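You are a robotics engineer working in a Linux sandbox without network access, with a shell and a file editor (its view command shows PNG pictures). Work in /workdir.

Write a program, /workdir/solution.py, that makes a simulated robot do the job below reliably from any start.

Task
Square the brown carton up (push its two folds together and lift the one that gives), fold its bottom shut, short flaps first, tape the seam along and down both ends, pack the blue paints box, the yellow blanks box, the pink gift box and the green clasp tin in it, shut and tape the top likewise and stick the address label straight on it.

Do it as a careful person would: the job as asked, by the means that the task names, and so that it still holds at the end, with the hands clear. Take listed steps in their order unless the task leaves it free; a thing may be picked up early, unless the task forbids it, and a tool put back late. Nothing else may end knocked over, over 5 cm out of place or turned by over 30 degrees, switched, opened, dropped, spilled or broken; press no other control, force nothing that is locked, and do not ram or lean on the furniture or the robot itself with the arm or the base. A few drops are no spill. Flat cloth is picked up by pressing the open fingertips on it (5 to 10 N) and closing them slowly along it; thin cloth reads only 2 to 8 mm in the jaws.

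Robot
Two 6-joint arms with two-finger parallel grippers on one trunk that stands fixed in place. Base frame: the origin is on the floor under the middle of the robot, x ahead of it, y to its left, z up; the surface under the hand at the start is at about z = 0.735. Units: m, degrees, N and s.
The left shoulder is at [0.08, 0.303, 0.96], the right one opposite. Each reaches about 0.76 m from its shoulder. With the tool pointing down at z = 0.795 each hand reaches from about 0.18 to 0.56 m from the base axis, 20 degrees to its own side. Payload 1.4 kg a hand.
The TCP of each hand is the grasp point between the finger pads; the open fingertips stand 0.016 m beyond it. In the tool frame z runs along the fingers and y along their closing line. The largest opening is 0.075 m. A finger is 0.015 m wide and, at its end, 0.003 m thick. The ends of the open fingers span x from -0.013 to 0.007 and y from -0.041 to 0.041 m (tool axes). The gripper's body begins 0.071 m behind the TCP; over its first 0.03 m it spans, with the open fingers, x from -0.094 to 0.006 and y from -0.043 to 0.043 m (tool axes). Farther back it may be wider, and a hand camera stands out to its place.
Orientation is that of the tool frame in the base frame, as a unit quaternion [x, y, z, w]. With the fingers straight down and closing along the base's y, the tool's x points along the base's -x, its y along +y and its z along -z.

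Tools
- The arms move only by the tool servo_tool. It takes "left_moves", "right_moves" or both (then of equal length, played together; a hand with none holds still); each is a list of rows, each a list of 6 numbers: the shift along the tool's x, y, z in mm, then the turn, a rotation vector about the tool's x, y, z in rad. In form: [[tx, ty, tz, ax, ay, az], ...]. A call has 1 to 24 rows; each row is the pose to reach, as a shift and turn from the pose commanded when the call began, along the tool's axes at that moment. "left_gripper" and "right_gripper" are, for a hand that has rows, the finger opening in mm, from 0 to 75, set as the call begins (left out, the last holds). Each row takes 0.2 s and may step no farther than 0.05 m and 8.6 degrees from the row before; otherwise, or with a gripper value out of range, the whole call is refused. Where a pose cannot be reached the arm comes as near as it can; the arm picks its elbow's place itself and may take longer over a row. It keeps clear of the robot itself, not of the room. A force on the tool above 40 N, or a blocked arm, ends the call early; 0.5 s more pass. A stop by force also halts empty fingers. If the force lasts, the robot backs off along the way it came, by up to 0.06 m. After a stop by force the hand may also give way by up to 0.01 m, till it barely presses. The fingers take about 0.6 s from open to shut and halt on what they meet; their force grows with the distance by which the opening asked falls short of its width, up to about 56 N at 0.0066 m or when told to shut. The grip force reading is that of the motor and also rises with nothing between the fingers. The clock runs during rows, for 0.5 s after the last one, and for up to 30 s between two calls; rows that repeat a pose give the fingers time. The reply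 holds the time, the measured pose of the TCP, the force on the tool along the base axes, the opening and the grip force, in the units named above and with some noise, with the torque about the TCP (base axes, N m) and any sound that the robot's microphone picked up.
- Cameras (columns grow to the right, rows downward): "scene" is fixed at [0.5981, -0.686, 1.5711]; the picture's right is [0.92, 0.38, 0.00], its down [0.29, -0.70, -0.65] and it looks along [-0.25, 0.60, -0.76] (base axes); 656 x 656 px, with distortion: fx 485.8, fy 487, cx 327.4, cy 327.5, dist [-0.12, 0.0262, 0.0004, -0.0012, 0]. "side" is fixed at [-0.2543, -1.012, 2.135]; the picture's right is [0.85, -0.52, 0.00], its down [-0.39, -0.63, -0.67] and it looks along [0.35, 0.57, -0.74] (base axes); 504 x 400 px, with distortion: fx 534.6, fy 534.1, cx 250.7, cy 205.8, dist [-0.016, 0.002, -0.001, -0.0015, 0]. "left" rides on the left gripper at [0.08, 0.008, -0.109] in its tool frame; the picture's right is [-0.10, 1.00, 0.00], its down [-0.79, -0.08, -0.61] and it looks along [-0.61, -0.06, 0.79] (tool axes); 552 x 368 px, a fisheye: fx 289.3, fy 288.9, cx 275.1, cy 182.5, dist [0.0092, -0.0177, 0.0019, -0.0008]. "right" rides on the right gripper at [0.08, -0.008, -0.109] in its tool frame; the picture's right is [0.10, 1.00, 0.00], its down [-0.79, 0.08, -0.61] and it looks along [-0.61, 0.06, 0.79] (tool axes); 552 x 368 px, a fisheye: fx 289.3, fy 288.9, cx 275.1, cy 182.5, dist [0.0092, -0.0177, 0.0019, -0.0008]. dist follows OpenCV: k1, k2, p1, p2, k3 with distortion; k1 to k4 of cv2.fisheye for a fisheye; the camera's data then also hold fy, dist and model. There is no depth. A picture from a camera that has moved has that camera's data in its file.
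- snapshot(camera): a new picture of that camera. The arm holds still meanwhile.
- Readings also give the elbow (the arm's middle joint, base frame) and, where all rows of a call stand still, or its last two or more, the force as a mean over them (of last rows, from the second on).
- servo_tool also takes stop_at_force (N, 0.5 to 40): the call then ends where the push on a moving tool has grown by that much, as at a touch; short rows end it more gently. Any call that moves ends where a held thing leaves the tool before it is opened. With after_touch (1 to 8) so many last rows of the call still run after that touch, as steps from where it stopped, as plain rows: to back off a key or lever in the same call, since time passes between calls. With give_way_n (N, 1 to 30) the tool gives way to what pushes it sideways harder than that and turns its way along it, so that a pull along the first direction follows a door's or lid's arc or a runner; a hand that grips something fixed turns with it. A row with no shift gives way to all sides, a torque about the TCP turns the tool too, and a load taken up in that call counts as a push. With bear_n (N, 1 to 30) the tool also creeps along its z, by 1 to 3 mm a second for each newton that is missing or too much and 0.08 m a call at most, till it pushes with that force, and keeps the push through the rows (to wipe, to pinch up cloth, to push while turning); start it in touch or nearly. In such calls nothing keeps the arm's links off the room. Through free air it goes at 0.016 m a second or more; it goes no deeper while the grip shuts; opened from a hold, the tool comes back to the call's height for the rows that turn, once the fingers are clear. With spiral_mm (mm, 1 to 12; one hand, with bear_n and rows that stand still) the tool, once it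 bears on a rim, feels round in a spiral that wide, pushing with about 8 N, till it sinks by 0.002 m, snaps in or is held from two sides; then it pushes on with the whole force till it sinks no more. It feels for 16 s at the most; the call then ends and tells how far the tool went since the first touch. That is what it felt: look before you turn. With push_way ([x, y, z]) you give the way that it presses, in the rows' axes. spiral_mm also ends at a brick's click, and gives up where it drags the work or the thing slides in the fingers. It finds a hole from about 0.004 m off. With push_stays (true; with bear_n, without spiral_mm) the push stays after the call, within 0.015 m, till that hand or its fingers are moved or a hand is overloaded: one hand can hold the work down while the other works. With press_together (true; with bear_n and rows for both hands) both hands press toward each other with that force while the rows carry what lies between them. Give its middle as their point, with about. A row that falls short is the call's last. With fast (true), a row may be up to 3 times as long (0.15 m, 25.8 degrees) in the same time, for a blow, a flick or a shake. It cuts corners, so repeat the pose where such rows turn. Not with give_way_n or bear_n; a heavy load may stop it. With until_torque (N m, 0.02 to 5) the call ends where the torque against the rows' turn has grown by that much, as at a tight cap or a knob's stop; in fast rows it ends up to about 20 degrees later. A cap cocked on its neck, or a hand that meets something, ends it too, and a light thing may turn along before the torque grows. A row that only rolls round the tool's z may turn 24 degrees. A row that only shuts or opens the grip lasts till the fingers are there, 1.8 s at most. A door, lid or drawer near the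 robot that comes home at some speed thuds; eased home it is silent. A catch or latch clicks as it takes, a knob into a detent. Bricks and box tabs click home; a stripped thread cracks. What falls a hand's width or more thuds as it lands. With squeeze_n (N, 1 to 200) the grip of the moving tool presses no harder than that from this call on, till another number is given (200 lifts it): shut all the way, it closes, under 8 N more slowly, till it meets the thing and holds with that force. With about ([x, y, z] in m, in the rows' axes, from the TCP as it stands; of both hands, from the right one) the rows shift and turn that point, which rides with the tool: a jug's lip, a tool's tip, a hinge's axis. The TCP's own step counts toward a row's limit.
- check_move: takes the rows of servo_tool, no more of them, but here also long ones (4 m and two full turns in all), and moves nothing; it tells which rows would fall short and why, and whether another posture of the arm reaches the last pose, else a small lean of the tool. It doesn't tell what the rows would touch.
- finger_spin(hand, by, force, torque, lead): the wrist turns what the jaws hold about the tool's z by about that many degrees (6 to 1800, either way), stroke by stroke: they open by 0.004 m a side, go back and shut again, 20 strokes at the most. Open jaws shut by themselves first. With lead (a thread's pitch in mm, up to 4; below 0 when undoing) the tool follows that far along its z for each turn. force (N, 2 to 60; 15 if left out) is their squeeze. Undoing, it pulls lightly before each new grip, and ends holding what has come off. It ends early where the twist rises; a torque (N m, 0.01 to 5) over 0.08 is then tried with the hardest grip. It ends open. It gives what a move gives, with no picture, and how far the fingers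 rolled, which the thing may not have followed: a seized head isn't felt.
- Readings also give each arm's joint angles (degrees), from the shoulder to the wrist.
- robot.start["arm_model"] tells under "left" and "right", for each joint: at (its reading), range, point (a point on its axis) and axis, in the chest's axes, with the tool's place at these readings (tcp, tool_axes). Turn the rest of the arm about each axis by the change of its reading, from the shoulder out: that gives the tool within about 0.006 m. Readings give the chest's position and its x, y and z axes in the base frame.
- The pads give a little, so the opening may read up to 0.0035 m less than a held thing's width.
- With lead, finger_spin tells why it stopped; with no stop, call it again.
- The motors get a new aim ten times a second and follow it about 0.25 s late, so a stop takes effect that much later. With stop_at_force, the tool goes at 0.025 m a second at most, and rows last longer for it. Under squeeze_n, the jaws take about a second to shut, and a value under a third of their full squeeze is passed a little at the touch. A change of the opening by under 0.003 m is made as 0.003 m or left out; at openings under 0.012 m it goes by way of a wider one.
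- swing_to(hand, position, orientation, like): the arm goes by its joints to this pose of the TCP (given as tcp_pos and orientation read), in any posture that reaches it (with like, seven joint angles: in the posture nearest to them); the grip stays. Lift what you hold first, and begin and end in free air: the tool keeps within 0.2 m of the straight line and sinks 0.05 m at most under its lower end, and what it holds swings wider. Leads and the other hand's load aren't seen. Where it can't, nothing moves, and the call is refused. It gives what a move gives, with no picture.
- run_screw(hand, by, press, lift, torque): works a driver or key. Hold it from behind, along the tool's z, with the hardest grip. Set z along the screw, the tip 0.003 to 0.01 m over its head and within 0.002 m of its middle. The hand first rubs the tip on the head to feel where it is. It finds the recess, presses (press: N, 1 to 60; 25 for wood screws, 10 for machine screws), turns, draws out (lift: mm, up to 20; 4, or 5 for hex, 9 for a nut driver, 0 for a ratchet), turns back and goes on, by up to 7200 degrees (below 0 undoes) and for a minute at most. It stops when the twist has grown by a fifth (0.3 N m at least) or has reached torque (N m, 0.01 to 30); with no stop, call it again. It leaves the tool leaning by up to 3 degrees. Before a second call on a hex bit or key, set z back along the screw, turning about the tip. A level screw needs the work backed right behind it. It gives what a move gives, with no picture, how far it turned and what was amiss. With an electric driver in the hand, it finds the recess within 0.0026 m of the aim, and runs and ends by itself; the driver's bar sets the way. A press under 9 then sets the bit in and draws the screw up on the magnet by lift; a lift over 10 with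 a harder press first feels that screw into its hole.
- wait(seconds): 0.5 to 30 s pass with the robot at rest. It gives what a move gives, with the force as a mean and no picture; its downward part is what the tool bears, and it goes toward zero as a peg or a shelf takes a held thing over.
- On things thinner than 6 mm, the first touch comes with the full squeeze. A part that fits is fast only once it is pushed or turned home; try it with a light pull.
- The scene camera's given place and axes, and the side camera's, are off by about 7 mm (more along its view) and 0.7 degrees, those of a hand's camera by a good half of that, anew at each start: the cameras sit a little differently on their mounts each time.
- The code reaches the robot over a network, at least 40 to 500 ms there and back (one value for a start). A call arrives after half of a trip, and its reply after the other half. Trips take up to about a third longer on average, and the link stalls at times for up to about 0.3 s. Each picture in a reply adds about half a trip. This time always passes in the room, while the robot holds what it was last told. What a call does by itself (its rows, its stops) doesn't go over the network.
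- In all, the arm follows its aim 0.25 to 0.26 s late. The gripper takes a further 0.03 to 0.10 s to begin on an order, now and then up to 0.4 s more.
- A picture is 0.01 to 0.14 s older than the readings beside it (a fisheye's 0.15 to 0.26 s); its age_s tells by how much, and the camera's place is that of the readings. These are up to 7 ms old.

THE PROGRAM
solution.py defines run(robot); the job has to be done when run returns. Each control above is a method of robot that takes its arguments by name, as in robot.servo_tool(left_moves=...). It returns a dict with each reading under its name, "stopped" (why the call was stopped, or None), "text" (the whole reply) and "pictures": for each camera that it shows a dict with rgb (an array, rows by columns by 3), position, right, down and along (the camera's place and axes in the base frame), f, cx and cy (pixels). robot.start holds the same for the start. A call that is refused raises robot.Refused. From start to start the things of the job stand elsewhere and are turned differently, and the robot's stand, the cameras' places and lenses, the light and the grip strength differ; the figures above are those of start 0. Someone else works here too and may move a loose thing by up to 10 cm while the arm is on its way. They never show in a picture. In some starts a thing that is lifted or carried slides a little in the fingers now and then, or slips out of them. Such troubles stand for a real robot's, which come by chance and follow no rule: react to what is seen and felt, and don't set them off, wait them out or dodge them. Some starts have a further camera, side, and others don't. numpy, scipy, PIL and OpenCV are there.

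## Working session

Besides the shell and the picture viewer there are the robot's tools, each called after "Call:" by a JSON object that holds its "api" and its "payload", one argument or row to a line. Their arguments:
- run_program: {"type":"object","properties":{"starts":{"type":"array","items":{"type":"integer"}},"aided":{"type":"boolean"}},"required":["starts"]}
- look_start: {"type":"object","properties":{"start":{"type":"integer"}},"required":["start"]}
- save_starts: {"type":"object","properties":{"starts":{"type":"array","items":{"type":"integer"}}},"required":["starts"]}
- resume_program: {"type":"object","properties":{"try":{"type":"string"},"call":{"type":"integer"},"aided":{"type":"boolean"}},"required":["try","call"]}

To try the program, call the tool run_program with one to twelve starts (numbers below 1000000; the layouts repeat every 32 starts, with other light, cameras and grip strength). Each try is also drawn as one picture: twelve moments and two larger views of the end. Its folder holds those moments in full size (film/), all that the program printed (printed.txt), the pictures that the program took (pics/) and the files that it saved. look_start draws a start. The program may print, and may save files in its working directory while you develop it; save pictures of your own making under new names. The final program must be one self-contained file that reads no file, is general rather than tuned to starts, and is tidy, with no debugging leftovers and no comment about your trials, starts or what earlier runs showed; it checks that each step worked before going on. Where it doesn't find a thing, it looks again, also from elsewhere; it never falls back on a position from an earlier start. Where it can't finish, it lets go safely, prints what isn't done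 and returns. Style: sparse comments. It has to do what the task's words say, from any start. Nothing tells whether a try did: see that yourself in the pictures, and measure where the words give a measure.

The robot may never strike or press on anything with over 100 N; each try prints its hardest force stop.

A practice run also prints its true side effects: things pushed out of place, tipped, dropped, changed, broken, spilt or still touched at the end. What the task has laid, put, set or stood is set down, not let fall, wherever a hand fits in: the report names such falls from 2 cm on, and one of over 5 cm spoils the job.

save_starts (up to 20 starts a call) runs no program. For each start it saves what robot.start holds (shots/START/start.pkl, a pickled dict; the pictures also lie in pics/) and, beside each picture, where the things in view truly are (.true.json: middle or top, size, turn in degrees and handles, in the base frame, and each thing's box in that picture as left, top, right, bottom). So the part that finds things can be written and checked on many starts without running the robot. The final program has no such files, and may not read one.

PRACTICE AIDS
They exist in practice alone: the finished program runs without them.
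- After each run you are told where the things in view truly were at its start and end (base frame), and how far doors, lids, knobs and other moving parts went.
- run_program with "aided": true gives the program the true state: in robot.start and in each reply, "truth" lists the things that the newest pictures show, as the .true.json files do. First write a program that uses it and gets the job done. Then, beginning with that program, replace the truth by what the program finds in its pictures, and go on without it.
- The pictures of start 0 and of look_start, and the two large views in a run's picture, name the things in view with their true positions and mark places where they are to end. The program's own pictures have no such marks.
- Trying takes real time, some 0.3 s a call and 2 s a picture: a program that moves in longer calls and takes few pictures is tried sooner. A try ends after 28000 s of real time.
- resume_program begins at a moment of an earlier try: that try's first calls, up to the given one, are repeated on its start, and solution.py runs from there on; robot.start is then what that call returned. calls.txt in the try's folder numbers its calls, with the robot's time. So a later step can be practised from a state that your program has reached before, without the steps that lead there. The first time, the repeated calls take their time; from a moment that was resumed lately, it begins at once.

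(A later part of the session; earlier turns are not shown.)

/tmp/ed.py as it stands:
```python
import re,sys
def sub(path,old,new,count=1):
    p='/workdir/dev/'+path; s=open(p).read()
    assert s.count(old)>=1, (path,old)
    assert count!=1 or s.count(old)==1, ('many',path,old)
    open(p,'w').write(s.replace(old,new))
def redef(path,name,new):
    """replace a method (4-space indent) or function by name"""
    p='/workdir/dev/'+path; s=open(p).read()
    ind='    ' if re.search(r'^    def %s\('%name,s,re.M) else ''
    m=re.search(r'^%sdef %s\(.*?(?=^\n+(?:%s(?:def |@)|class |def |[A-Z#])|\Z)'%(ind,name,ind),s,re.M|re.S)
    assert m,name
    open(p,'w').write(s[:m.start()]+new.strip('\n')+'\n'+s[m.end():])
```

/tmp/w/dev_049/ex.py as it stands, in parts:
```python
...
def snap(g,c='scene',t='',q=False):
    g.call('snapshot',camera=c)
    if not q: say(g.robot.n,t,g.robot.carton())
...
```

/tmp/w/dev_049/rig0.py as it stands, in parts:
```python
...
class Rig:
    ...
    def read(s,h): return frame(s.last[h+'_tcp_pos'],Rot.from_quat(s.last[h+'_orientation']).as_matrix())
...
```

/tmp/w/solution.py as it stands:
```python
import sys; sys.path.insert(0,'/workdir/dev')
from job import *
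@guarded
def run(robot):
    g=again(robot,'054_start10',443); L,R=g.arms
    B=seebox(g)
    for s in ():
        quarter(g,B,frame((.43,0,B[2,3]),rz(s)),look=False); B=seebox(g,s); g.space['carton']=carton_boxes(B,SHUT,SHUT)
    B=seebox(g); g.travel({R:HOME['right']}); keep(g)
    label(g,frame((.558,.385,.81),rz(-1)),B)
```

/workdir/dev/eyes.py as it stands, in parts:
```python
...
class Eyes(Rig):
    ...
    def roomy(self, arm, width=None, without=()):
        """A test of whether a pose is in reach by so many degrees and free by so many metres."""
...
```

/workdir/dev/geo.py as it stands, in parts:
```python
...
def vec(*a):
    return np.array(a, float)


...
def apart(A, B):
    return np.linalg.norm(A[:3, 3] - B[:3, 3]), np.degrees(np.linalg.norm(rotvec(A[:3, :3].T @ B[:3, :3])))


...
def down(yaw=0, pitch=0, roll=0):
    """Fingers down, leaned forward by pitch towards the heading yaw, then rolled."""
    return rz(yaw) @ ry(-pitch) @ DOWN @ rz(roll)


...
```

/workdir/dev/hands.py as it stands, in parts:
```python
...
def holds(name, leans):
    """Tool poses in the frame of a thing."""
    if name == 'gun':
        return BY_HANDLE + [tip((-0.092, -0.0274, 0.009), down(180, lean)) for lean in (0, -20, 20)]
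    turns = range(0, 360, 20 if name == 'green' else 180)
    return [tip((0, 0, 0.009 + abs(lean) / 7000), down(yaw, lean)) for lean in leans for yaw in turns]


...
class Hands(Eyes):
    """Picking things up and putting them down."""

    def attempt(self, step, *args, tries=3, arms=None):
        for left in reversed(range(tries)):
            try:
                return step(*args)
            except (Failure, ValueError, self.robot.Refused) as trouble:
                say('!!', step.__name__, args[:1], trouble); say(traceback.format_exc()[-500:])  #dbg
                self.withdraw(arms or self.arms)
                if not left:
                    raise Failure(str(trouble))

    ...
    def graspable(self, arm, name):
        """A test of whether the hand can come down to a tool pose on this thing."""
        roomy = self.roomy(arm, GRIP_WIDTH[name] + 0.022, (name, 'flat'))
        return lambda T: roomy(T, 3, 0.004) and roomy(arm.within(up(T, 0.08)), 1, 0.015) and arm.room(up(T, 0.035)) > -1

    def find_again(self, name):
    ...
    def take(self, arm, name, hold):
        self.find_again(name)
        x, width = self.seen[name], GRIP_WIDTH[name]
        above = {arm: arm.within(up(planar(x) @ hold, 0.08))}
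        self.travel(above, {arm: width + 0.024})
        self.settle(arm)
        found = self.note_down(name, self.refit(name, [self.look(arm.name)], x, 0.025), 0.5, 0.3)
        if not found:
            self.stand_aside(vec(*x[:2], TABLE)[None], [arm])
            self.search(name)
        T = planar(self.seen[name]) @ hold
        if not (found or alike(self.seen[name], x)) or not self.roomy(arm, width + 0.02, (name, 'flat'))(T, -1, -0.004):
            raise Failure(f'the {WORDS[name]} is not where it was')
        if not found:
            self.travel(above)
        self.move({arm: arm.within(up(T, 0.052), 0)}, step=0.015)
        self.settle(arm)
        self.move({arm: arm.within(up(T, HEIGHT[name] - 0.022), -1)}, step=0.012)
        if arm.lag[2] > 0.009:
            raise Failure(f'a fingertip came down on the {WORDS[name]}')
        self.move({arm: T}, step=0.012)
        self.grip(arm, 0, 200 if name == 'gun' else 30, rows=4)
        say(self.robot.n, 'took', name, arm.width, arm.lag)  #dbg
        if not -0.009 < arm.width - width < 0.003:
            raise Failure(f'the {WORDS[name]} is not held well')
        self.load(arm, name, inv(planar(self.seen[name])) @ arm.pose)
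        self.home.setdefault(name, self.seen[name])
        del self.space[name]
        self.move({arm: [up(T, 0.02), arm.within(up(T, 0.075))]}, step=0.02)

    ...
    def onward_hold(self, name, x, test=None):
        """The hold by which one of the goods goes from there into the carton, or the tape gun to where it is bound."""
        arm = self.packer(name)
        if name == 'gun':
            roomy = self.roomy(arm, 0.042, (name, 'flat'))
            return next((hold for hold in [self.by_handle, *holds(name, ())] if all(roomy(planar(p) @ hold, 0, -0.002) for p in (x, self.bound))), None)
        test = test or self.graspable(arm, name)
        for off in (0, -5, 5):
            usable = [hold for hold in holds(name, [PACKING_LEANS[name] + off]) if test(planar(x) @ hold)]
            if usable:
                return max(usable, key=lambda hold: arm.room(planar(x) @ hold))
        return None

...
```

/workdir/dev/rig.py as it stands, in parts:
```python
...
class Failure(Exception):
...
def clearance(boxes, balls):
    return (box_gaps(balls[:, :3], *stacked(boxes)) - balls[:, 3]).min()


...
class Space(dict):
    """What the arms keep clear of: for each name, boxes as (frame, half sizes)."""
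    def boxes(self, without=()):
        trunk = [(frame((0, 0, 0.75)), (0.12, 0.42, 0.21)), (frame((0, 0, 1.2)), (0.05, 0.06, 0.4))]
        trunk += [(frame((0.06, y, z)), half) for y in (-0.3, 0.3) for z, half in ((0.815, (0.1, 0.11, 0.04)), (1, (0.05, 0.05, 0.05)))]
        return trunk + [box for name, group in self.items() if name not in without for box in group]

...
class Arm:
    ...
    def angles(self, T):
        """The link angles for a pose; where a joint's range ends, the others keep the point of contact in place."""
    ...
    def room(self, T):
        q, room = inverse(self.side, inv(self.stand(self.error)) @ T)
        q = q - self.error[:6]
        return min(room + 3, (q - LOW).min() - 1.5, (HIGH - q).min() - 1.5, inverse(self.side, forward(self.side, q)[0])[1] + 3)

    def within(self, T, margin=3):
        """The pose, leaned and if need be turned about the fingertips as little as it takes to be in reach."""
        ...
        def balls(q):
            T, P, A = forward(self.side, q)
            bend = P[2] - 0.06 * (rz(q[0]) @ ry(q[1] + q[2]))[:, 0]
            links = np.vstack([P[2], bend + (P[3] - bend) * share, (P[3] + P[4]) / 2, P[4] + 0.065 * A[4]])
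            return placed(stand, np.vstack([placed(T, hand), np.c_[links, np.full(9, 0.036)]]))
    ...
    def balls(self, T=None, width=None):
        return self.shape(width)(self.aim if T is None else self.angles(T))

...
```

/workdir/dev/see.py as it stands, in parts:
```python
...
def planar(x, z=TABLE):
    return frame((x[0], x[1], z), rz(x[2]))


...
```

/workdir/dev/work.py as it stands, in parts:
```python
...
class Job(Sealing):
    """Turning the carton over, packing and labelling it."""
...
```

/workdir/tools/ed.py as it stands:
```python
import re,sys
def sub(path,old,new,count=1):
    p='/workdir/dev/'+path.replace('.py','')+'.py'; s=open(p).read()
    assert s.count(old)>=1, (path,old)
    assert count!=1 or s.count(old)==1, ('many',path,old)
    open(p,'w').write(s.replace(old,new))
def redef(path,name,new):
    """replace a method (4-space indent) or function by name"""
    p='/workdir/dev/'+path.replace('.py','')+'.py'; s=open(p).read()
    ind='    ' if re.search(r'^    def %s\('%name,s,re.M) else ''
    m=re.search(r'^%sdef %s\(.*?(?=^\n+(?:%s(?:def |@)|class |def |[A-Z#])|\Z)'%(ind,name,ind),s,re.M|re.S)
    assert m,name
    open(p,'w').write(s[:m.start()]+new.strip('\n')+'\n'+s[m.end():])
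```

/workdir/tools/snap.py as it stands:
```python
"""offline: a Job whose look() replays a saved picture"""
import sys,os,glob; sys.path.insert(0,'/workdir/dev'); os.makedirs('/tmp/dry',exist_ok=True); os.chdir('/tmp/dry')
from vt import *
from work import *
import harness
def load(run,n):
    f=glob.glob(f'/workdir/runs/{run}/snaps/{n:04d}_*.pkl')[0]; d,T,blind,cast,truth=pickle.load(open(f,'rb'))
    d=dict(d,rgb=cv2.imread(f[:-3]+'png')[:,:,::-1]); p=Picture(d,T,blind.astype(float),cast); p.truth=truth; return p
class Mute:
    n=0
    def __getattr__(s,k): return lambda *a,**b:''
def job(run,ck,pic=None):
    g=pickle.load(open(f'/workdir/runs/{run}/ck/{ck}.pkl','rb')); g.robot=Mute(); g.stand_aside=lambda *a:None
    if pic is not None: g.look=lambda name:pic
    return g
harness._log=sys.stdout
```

```bash
cd /workdir; cat > /tmp/e1.py <<'E'
exec(open('tools/ed.py').read())
sub('rig',"((0.815, (0.1, 0.11, 0.04)),","((0.815, (0.115, 0.125, 0.045)),")
sub('hands','''    """Picking things up and putting them down."""
''','''    """Picking things up and putting them down."""

    refused = ()
''')
sub('hands','''        return lambda T: roomy(T, 3, 0.004) and roomy(arm.within(up(T, 0.08)), 1, 0.015) and arm.room(up(T, 0.035)) > -1
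''','''        return lambda T: (roomy(T, 3, 0.004) and roomy(arm.within(up(T, 0.08)), 1, 0.015) and arm.room(up(T, 0.035)) > -1
                          and all(np.any(apart(T, S) > vec(0.025, 12)) for S in self.refused))
''')
sub('hands','''        if arm.lag[2] > 0.009:
            raise Failure(f'a fingertip came down on the {WORDS[name]}')
''','''        if arm.lag[2] > 0.009:
            self.refused += (T,) * arm.astray
            raise Failure(f'the hand does not get down round the {WORDS[name]}')
''')
E
python3 /tmp/e1.py; grep -n "def apart" -A4 dev/geo.py; export OMP_NUM_THREADS=1; (NOISE=1 python3 tools/dry.py work Job "$(cat /tmp/all.txt)" $(seq 0 15) > /tmp/d1.txt 2>&1 &  NOISE=1 python3 tools/dry.py work Job "$(cat /tmp/all.txt)" $(seq 16 31) > /tmp/d2.txt 2>&1; wait); cat /tmp/d1.txt /tmp/d2.txt | cut -c1-230 | head -60
```

```text
67:def apart(A, B):
68-    return np.linalg.norm(A[:3, 3] - B[:3, 3]), np.degrees(np.linalg.norm(rotvec(A[:3, :3].T @ B[:3, :3])))
69-
70-
71-def wrap(deg, period=360):
0 1069s/17s shut_short:l:arm=-20 shut_short:r:arm=-20 peel_label:l:fixed=-6 
1 1048s/16s shut_short:l:arm=-26 shut_short:r:arm=-26 peel_label:l:fixed=-6 
2 962s/14s shut_short:l:arm=-24 shut_short:r:arm=-24 peel_label:l:fixed=-6 
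3 1034s/17s peel_label:l:fixed=-7 
4 1010s/21s peel_label:l:fixed=-6 
5 1020s/18s stand_up:r:trunk=-15 shut_short:l:arm=-21 shut_short:r:arm=-21 peel_label:l:fixed=-7 
6 1063s/15s shut_short:l:arm=-24 shut_short:r:arm=-24 lower_to:r:fixed=-9 peel_label:l:fixed=-6 
7 1142s/47s shut_short:l:arm=-20 shut_short:r:arm=-20 FAIL the tape gun does not stay where it is put@move_gun:31=1 00, in move_gun
    raise Failure('the tape gun does not stay where it is put')
rig.Failure: the tape gun does not stay where it is put

During handling of the above exception, another exception occurred:

Traceback (most recent call last):
  File "/workdir/tools/dry.py", line 54, in <module>
    try: exec(sys.argv[3])
         ~~~~^^^^^^^^^^^^^
  File "<string>", line 2, in <module>
  File "/workdir/dev/work.py", line 143, in return_gun
    self.attempt(self.move_gun, self.home['gun'], tries=4)
    ~~~~~~~~~~~~^^^^^^^^^^^^^^^^^^^^^^^^^^^^^^^^^^^^^^^^^^
  File "/workdir/dev/hands.py", line 36, in attempt
    raise Failure(str(trouble))
rig.Failure: the tape gun does not stay where it is put

8 1038s/16s shut_short:l:arm=-23 shut_short:r:arm=-23 peel_label:l:fixed=-7 
9 1054s/17s shut_short:l:arm=-20 shut_short:r:arm=-20 peel_label:l:fixed=-6 
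10 1005s/14s shut_short:l:arm=-20 shut_short:r:arm=-20 peel_label:l:fixed=-6 
11 1040s/17s drag_flat:r:trunk=-13 shut_short:l:arm=-25 shut_short:r:arm=-25 peel_label:l:fixed=-3 
12 943s/14s shut_short:l:arm=-11 shut_short:r:arm=-11 lower_to:l:fixed=1 put:l:fixed=1 peel_label:l:fixed=-6 
13 962s/13s shut_short:l:arm=-21 shut_short:r:arm=-21 peel_label:l:fixed=-6 
14 1010s/13s shut_short:l:arm=-23 shut_short:r:arm=-23 peel_label:l:fixed=-6 
15 942s/13s shut_short:l:arm=-12 shut_short:r:arm=-12 peel_label:l:fixed=-7 
16 1056s/18s peel_label:l:fixed=-6 
17 1035s/15s stand_up:r:trunk=-12 shut_short:l:arm=-21 shut_short:r:arm=-21 peel_label:l:fixed=-6 
18 1065s/15s shut_short:l:arm=-24 shut_short:r:arm=-24 peel_label:l:fixed=-6 
19 1057s/16s stand_up:r:trunk=-23 shut_short:l:arm=-19 shut_short:r:arm=-19 lower_to:r:fixed=-14 peel_label:l:fixed=-6 
20 1043s/15s shut_short:l:arm=-13 shut_short:r:arm=-13 peel_label:l:fixed=-6 
21 1062s/17s shut_short:l:arm=-12 shut_short:r:arm=-12 peel_label:l:fixed=-7 
22 1013s/15s shut_short:l:arm=-12 shut_short:r:arm=-12 peel_label:l:fixed=-6 
23 1025s/15s shut_short:l:arm=-10 shut_short:r:arm=-10 peel_label:l:fixed=-6 
24 1049s/16s shut_short:l:arm=-20 shut_short:r:arm=-20 peel_label:l:fixed=-6 
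25 1050s/16s shut_short:l:arm=-27 shut_short:r:arm=-27 peel_label:l:fixed=-6 
26 1071s/17s take:l:fixed=1 peel_label:l:fixed=-6 
27 1025s/15s shut_short:l:arm=-21 shut_short:r:arm=-21 peel_label:l:fixed=-6 
28 1011s/15s shut_short:l:arm=-15 shut_short:r:arm=-15 peel_label:l:fixed=-7 
29 1007s/15s shut_short:l:arm=-24 shut_short:r:arm=-24 peel_label:l:fixed=-6 
30 988s/14s shut_short:l:arm=-20 shut_short:r:arm=-20 peel_label:l:fixed=-6 
31 1005s/16s shut_short:l:arm=-18 shut_short:r:arm=-18 peel_label:l:fixed=-7 
```

```bash
cd /workdir; cat > /tmp/e1.py <<'E'
exec(open('tools/ed.py').read())
sub('hands','''            return next((hold for hold in [self.by_handle, *holds(name, ())] if all(roomy(planar(p) @ hold, 0, -0.002) for p in (x, self.bound))), None)
''','''            usable = [hold for hold in [self.by_handle, *holds(name, ())] if roomy(planar(x) @ hold, 0, -0.002)]
            usable = [hold for hold in usable if roomy(planar(self.bound) @ hold, 0, -0.002)] + [hold for hold in usable if hold is self.by_handle]
            return usable[0] if usable else None
''')
E
python3 /tmp/e1.py; export OMP_NUM_THREADS=1; cat > /tmp/a5.py <<'E'
exec(open('/workdir/tools/snap.py').read())
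LAY=pickle.load(open('/workdir/dev/layouts.pkl','rb'))
class D:
    start=start(27)
g=Job(D()); R=g.R; R.error=R.error*0
for n in range(32):
    x=LAY[n][0]['gun']
    gaps=[clearance(Space().boxes(),R.balls(planar(x)@h,0.045)) for h in BY_HANDLE]
    if gaps[0]<0.04: print(n,x,np.round(gaps,3),[round(R.room(planar(x)@h)) for h in BY_HANDLE],R.angles(planar(x)@BY_HANDLE[0]).round())
E
python3 /tmp/a5.py; for k in 0 1; do NOISE=$k python3 tools/dry.py work Job "$(cat /tmp/all.txt)" 7 2>&1 | cut -c1-230 | head; done
```

```text
11 [  0.424  -0.398 -11.635] [ 0.025 -0.007 -0.027] [46, 29, 15] [-21.  28. 126.  26.   0.  -9.]
12 [ 0.433 -0.241  2.   ] [ 0.036  0.004 -0.016] [45, 28, 14] [  5.  28. 127.  25.   0.   3.]
25 [ 0.433 -0.241  2.   ] [ 0.036  0.004 -0.016] [45, 28, 14] [  5.  28. 127.  25.   0.   3.]
7 955s/12s shut_short:l:arm=-18 shut_short:r:arm=-18 peel_label:l:fixed=-6 
7 966s/12s shut_short:l:arm=-20 shut_short:r:arm=-20 peel_label:l:fixed=-6 
```

```bash
cd /workdir; python3 tools/build.py dbg; cat solution.py
```

```text
import sys; sys.path.insert(0,'/workdir/dev')
import work
from harness import guarded
run=guarded(work.run)
```

Call:
{"api": "run_program", "payload": {
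  "starts": [251,249,260,248],
  "aided": true
}}

```text
start 251: the program ran to its end; ended at 458 s after 237 calls; force stops 0; side effects: none; picture: runs/103_start251/film.png
truly, at the start (base frame, m): brown carton middle [0.37, 0.062, 0.737], turned 6.0 degrees; blue paints box middle [0.414, 0.364, 0.754], turned 145.0 degrees; brown carton inside top [0.375, 0.018, 0.813], turned 6.0 degrees; yellow blanks box middle [0.597, 0.316, 0.752], turned 127.0 degrees; pink gift box middle [0.306, 0.433, 0.749], turned 164.0 degrees; green clasp tin middle [0.355, -0.374, 0.752], turned 32.0 degrees; address label middle [0.552, 0.443, 0.81], turned -85.0 degrees; red tape gun middle [0.44, -0.252, 0.764], turned 1.0 degrees; brown carton front top flap middle [0.361, 0.15, 0.737], turned to 0.0 degrees (shut 90.0, open 0.0); brown carton left top flap middle [0.326, 0.143, 0.743], turned to 0.0 degrees (shut 90.0, open 0.0); label feeder middle [0.578, 0.445, 0.772], turned -85.0 degrees; brown carton back top flap middle [0.51, 0.166, 0.746], turned to 0.0 degrees (shut 90.0, open 0.0); brown carton left wall middle [0.335, 0.058, 0.743], turned to 2.0 degrees (shut 90.0, open 0.0); brown carton back wall middle [0.519, 0.078, 0.746], turned to 178.0 degrees (shut 90.0, open 0.0); brown carton left bottom flap middle [0.345, -0.026, 0.743], turned to 0.0 degrees (shut 90.0, open 0.0); brown carton front bottom flap middle [0.38, -0.026, 0.737], turned to 0.0 degrees (shut 90.0, open 0.0)
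truly, at the end (base frame, m): brown carton middle [0.506, 0.014, 0.861], turned 95.0 degrees; blue paints box middle [0.414, 0.364, 0.754], turned 145.0 degrees; brown carton inside top [0.429, 0.008, 0.906], turned 95.0 degrees; yellow blanks box middle [0.597, 0.316, 0.752], turned 127.0 degrees; pink gift box middle [0.306, 0.433, 0.749], turned 164.0 degrees; green clasp tin middle [0.355, -0.374, 0.752], turned 32.0 degrees; address label middle [0.552, 0.443, 0.81], turned -85.0 degrees; brown carton right bottom flap middle [0.422, 0.109, 0.946], turned to 0.1 degrees (shut 90.0, open 0.0); brown carton right wall middle [0.422, 0.109, 0.861], turned to 97.8 degrees (shut 90.0, open 0.0); brown carton back bottom flap middle [0.352, -0.019, 0.95], turned to -6.0 degrees (shut 90.0, open 0.0); brown carton right top flap middle [0.422, 0.109, 0.777], turned to -0.0 degrees (shut 90.0, open 0.0); brown carton back wall middle [0.356, -0.019, 0.861], turned to 82.2 degrees (shut 90.0, open 0.0); brown carton front bottom flap middle [0.507, 0.014, 0.95], turned to -1.4 degrees (shut 90.0, open 0.0); brown carton back top flap middle [0.356, -0.019, 0.773], turned to -0.2 degrees (shut 90.0, open 0.0); label feeder middle [0.578, 0.445, 0.772], turned -85.0 degrees
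truly, parts that move: brown carton front top flap turns from 90 (shut) to 0 (open) degrees: 0 at the start, -0.1 to 1.3 on the way, 1.1 at the end; brown carton left top flap turns from 90 (shut) to 0 (open) degrees: 0 at the start, 0 to 3.6 on the way, 1 at the end; brown carton back top flap turns from 90 (shut) to 0 (open) degrees: 0 at the start, -0.5 to 0 on the way, -0.2 at the end; brown carton left wall turns from 90 (shut) to 0 (open) degrees: 2 at the start, 2 to 135 on the way, 97.8 at the end; brown carton back wall turns from 90 (shut) to 0 (open) degrees: 178 at the start, 45 to 178 on the way, 82.2 at the end; brown carton left bottom flap turns from 90 (shut) to 0 (open) degrees: 0 at the start, 0 to 0 on the way, -0 at the end; brown carton front bottom flap turns from 90 (shut) to 0 (open) degrees: 0 at the start, -8.5 to 0.7 on the way, -1.4 at the end; brown carton back bottom flap turns from 90 (shut) to 0 (open) degrees: 0 at the start, -16.8 to 0.5 on the way, -6 at the end
Stopped because the carton is not as it should be. Not done: shutting and taping the bottom; turning the carton upright; packing; shutting and taping the top; putting the tape gun back; labelling.

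start 249: the program ran to its end; ended at 1497 s after 955 calls; force stops 0; side effects: none; picture: runs/103_start249/film.png
truly, at the start (base frame, m): blue paints box middle [0.272, 0.525, 0.754], turned -126.0 degrees; brown carton inside top [0.485, 0.128, 0.813], turned -155.0 degrees; yellow blanks box middle [0.268, 0.36, 0.752], turned -15.0 degrees; pink gift box middle [0.391, 0.501, 0.749], turned 113.0 degrees; green clasp tin middle [0.348, -0.435, 0.752], turned -115.0 degrees; address label middle [0.508, 0.384, 0.81], turned -90.0 degrees; red tape gun middle [0.396, -0.252, 0.764], turned 2.0 degrees; brown carton back bottom flap middle [0.33, 0.106, 0.746], turned to 0.0 degrees (shut 90.0, open 0.0); brown carton right bottom flap middle [0.3, 0.087, 0.739], turned to -0.0 degrees (shut 90.0, open 0.0); label feeder middle [0.534, 0.384, 0.772], turned -90.0 degrees; brown carton front bottom flap middle [0.467, 0.168, 0.737], turned to 0.0 degrees (shut 90.0, open 0.0); brown carton left bottom flap middle [0.5, 0.179, 0.743], turned to 0.0 degrees (shut 90.0, open 0.0); brown carton right top flap middle [0.371, -0.067, 0.739], turned to -0.0 degrees (shut 90.0, open 0.0); brown carton back wall middle [0.367, 0.025, 0.746], turned to 178.0 degrees (shut 90.0, open 0.0); brown carton back top flap middle [0.404, -0.056, 0.746], turned to 0.0 degrees (shut 90.0, open 0.0); brown carton right wall middle [0.335, 0.01, 0.739], turned to 2.0 degrees (shut 90.0, open 0.0)
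truly, at the end (base frame, m): brown carton middle [0.355, -0.029, 0.787], turned 113.0 degrees; address label middle [0.449, 0.012, 0.84], turned -157.0 degrees; red tape gun middle [0.392, -0.256, 0.764], turned 2.0 degrees; brown carton right top flap middle [0.397, 0.068, 0.834], turned to 89.9 degrees (shut 90.0, open 0.0); brown carton right wall middle [0.382, 0.104, 0.787], turned to 90.7 degrees (shut 90.0, open 0.0); brown carton left top flap middle [0.456, -0.067, 0.833], turned to 92.0 degrees (shut 90.0, open 0.0); brown carton front top flap middle [0.39, -0.014, 0.838], turned to 90.2 degrees (shut 90.0, open 0.0); brown carton left wall middle [0.47, -0.102, 0.787], turned to 90.7 degrees (shut 90.0, open 0.0); label feeder middle [0.534, 0.384, 0.772], turned -90.0 degrees; brown carton back top flap middle [0.462, 0.015, 0.838], turned to 90.2 degrees (shut 90.0, open 0.0); brown carton back wall middle [0.497, 0.03, 0.787], turned to 89.3 degrees (shut 90.0, open 0.0)
truly, parts that move: brown carton back bottom flap turns from 90 (shut) to 0 (open) degrees: 0 at the start, -14.9 to 90.6 on the way, 90 at the end; brown carton right bottom flap turns from 90 (shut) to 0 (open) degrees: -0 at the start, -0 to 172 on the way, 89.7 at the end; brown carton front bottom flap turns from 90 (shut) to 0 (open) degrees: 0 at the start, -8.2 to 90.5 on the way, 90 at the end; brown carton left bottom flap turns from 90 (shut) to 0 (open) degrees: 0 at the start, 0 to 172 on the way, 89.7 at the end; brown carton right top flap turns from 90 (shut) to 0 (open) degrees: -0 at the start, -1.4 to 112 on the way, 89.9 at the end; brown carton back wall turns from 90 (shut) to 0 (open) degrees: 178 at the start, 45 to 178 on the way, 89.3 at the end; brown carton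 back top flap turns from 90 (shut) to 0 (open) degrees: 0 at the start, -15.9 to 90.4 on the way, 90.2 at the end; brown carton right wall turns from 90 (shut) to 0 (open) degrees: 2 at the start, 2 to 135 on the way, 90.7 at the end
The carton is packed, sealed and labelled.

start 260: the program ran to its end; ended at 1501 s after 903 calls; force stops 0; side effects: none; picture: runs/103_start260/film.png
truly, at the start (base frame, m): blue paints box middle [0.546, 0.534, 0.754], turned -44.0 degrees; brown carton inside top [0.494, 0.161, 0.813], turned -104.0 degrees; yellow blanks box middle [0.641, 0.384, 0.752], turned 77.0 degrees; pink gift box middle [0.77, 0.195, 0.749], turned -148.0 degrees; green clasp tin middle [0.454, -0.358, 0.752], turned 117.0 degrees; address label middle [0.785, 0.4, 0.81], turned -82.0 degrees; brown carton right bottom flap middle [0.409, -0.008, 0.739], turned to -0.0 degrees (shut 90.0, open 0.0); brown carton back bottom flap middle [0.414, 0.027, 0.746], turned to 0.0 degrees (shut 90.0, open 0.0); brown carton right wall middle [0.491, -0.029, 0.739], turned to 2.0 degrees (shut 90.0, open 0.0); brown carton back wall middle [0.5, 0.005, 0.746], turned to 178.0 degrees (shut 90.0, open 0.0); brown carton front bottom flap middle [0.451, 0.172, 0.737], turned to 0.0 degrees (shut 90.0, open 0.0); brown carton left bottom flap middle [0.464, 0.205, 0.743], turned to 0.0 degrees (shut 90.0, open 0.0); brown carton right top flap middle [0.573, -0.05, 0.739], turned to -0.0 degrees (shut 90.0, open 0.0); brown carton back top flap middle [0.586, -0.017, 0.746], turned to 0.0 degrees (shut 90.0, open 0.0); brown carton left wall middle [0.546, 0.184, 0.743], turned to 2.0 degrees (shut 90.0, open 0.0); brown carton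 front top flap middle [0.623, 0.128, 0.737], turned to 0.0 degrees (shut 90.0, open 0.0)
truly, at the end (base frame, m): brown carton middle [0.403, -0.018, 0.787], turned 111.0 degrees; address label middle [0.504, 0.011, 0.84], turned -159.0 degrees; brown carton right top flap middle [0.448, 0.077, 0.834], turned to 89.9 degrees (shut 90.0, open 0.0); brown carton right wall middle [0.435, 0.113, 0.787], turned to 91.2 degrees (shut 90.0, open 0.0); brown carton front top flap middle [0.439, -0.004, 0.838], turned to 90.1 degrees (shut 90.0, open 0.0); brown carton back top flap middle [0.512, 0.02, 0.838], turned to 90.2 degrees (shut 90.0, open 0.0); brown carton back wall middle [0.548, 0.034, 0.787], turned to 88.8 degrees (shut 90.0, open 0.0)
truly, parts that move: brown carton right bottom flap turns from 90 (shut) to 0 (open) degrees: -0 at the start, -0 to 172 on the way, 89.7 at the end; brown carton back bottom flap turns from 90 (shut) to 0 (open) degrees: 0 at the start, -16.3 to 90.5 on the way, 90 at the end; brown carton right wall turns from 90 (shut) to 0 (open) degrees: 2 at the start, 2 to 135 on the way, 91.2 at the end; brown carton back wall turns from 90 (shut) to 0 (open) degrees: 178 at the start, 45 to 178 on the way, 88.8 at the end; brown carton front bottom flap turns from 90 (shut) to 0 (open) degrees: 0 at the start, -7.5 to 90.4 on the way, 90 at the end; brown carton left bottom flap turns from 90 (shut) to 0 (open) degrees: 0 at the start, 0 to 172 on the way, 89.7 at the end; brown carton right top flap turns from 90 (shut) to 0 (open) degrees: -0 at the start, -0 to 112.2 on the way, 89.9 at the end; brown carton back top flap turns from 90 (shut) to 0 (open) degrees: 0 at the start, -15.2 to 90.4 on the way, 90.2 at the end
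The carton is packed, sealed and labelled.

start 248: the program ran to its end; ended at 1513 s after 934 calls; force stops 0; side effects: none; picture: runs/103_start248/film.png
truly, at the start (base frame, m): brown carton middle [0.325, 0.142, 0.737], turned -62.0 degrees; blue paints box middle [0.364, 0.427, 0.754], turned 12.0 degrees; brown carton inside top [0.285, 0.121, 0.813], turned -62.0 degrees; yellow blanks box middle [0.266, 0.319, 0.752], turned -20.0 degrees; pink gift box middle [0.344, 0.573, 0.749], turned -10.0 degrees; green clasp tin middle [0.35, -0.384, 0.752], turned -20.0 degrees; address label middle [0.544, 0.443, 0.81], turned -96.0 degrees; brown carton back bottom flap middle [0.316, -0.032, 0.746], turned to 0.0 degrees (shut 90.0, open 0.0); brown carton front bottom flap middle [0.246, 0.101, 0.737], turned to 0.0 degrees (shut 90.0, open 0.0); brown carton left bottom flap middle [0.233, 0.133, 0.743], turned to 0.0 degrees (shut 90.0, open 0.0); brown carton back wall middle [0.394, 0.009, 0.746], turned to 178.0 degrees (shut 90.0, open 0.0); brown carton right bottom flap middle [0.335, -0.062, 0.739], turned to -0.0 degrees (shut 90.0, open 0.0); brown carton left wall middle [0.309, 0.173, 0.743], turned to 2.0 degrees (shut 90.0, open 0.0); brown carton right wall middle [0.411, -0.022, 0.739], turned to 2.0 degrees (shut 90.0, open 0.0); brown carton back top flap middle [0.473, 0.05, 0.746], turned to 0.0 degrees (shut 90.0, open 0.0); brown carton front top flap middle [0.404, 0.183, 0.737], turned to 0.0 degrees (shut 90.0, open 0.0)
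truly, at the end (base frame, m): brown carton middle [0.363, -0.027, 0.787], turned 112.0 degrees; address label middle [0.46, 0.015, 0.84], turned -157.0 degrees; brown carton right top flap middle [0.406, 0.07, 0.834], turned to 90.0 degrees (shut 90.0, open 0.0); brown carton right wall middle [0.391, 0.106, 0.787], turned to 90.3 degrees (shut 90.0, open 0.0); brown carton front top flap middle [0.398, -0.012, 0.838], turned to 90.2 degrees (shut 90.0, open 0.0); brown carton back top flap middle [0.47, 0.016, 0.838], turned to 90.3 degrees (shut 90.0, open 0.0); label feeder middle [0.57, 0.44, 0.772], turned -96.0 degrees; brown carton back wall middle [0.505, 0.031, 0.787], turned to 89.7 degrees (shut 90.0, open 0.0)
truly, parts that move: brown carton back bottom flap turns from 90 (shut) to 0 (open) degrees: 0 at the start, -15.7 to 90.6 on the way, 90 at the end; brown carton front bottom flap turns from 90 (shut) to 0 (open) degrees: 0 at the start, -7.7 to 90.5 on the way, 90 at the end; brown carton left bottom flap turns from 90 (shut) to 0 (open) degrees: 0 at the start, 0 to 172 on the way, 89.7 at the end; brown carton back wall turns from 90 (shut) to 0 (open) degrees: 178 at the start, 45 to 178 on the way, 89.7 at the end; brown carton right bottom flap turns from 90 (shut) to 0 (open) degrees: -0 at the start, -0 to 172 on the way, 89.7 at the end; brown carton left wall turns from 90 (shut) to 0 (open) degrees: 2 at the start, 2 to 135 on the way, 90.3 at the end; brown carton right wall turns from 90 (shut) to 0 (open) degrees: 2 at the start, 2 to 135 on the way, 90.3 at the end; brown carton back top flap turns from 90 (shut) to 0 (open) degrees: 0 at the start, -16 to 90.4 on the way, 90.3 at the end
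The carton is packed, sealed and labelled.
```

```bash
cd /workdir; grep -v "sighting" runs/103_start251/log.txt | cut -c1-200 | tail -60; ls runs/103_start251/fits | tail -5
```

```text
  File "/workdir/dev/seal.py", line 95, in set_straight
    B = self.see_carton()
  File "/workdir/dev/setup.py", line 271, in see_carton
    x = self.watch(carton_shape(lambda x: planar(x, high), self.lower), x,
                   (0.03, 0.03, 10, 1.5 + abs(self.shear) / 2, *[loose] * 4), **options)
  File "/workdir/dev/setup.py", line 214, in watch
    raise Failure('the carton is not as it should be')
rig.Failure: the carton is not as it should be

206 carton [0.448 0.008] [116.  -3.   0.   0.  -2.  -2.] 0.33/70/1.0 0.65/43/0.8 | C[0.506, 0.014, 0.861] y95 t90 bbfk=-6 bwk=82.2 rw=97.8
208 carton [0.448 0.008] [115.  -3.   0.   0.  -2.  -2.] 0.34/72/1.0 0.68/45/0.8 | C[0.506, 0.014, 0.861] y95 t90 bbfk=-6 bwk=82.2 rw=97.8
!! shut_short (172,) the carton is not as it should be
                     ~~~~~~~~~~~~~~~~~^^^^^^
  File "/workdir/dev/seal.py", line 95, in set_straight
    B = self.see_carton()
  File "/workdir/dev/setup.py", line 271, in see_carton
    x = self.watch(carton_shape(lambda x: planar(x, high), self.lower), x,
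                   (0.03, 0.03, 10, 1.5 + abs(self.shear) / 2, *[loose] * 4), **options)
  File "/workdir/dev/setup.py", line 214, in watch
    raise Failure('the carton is not as it should be')
rig.Failure: the carton is not as it should be

FAILED shutting and taping the bottom the carton is not as it should be Traceback (most recent call last):
  File "/workdir/dev/hands.py", line 31, in attempt
    return step(*args)
  File "/workdir/dev/seal.py", line 124, in shut_short
    self.spread_long()
    ~~~~~~~~~~~~~~~~^^
  File "/workdir/dev/seal.py", line 103, in spread_long
    (L, R), B = self.arms, self.set_straight(SEAM)
                           ~~~~~~~~~~~~~~~~~^^^^^^
  File "/workdir/dev/seal.py", line 95, in set_straight
    B = self.see_carton()
  File "/workdir/dev/setup.py", line 271, in see_carton
    x = self.watch(carton_shape(lambda x: planar(x, high), self.lower), x,
                   (0.03, 0.03, 10, 1.5 + abs(self.shear) / 2, *[loose] * 4), **options)
  File "/workdir/dev/setup.py", line 214, in watch
    raise Failure('the carton is not as it should be')
rig.Failure: the carton is not as it should be

During handling of the above exception, another exception occurred:

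Traceback (most recent call last):
  File "/workdir/dev/work.py", line 252, in run
    step()
    ~~~~^^
  File "/workdir/dev/work.py", line 223, in <lambda>
    ('shutting and taping the bottom', lambda: self.seal(False)),
                                               ~~~~~~~~~^^^^^^^
  File "/workdir/dev/seal.py", line 370, in seal
    self.attempt(self.shut_short, 112 if packed else 172, tries=4)
    ~~~~~~~~~~~~^^^^^^^^^^^^^^^^^^^^^^^^^^^^^^^^^^^^^^^^^^^^^^^^^^
  File "/workdir/dev/hands.py", line 36, in attempt
    raise Failure(str(trouble))
rig.Failure: the carton is not as it should be

217 saw gun [ 0.52  -0.468 65.082] 0.81/114 err [ 2.8 -7.9  0.1]
223 took gun 0.0217 [-0.003 -0.001 -0.001]
236 saw gun [ 0.483 -0.244  0.741] 0.88/125 err [ 2.4 -3.8  0.7]
real time 484
0196.jpg
0200.jpg
0202.jpg
0206.jpg
0208.jpg
```

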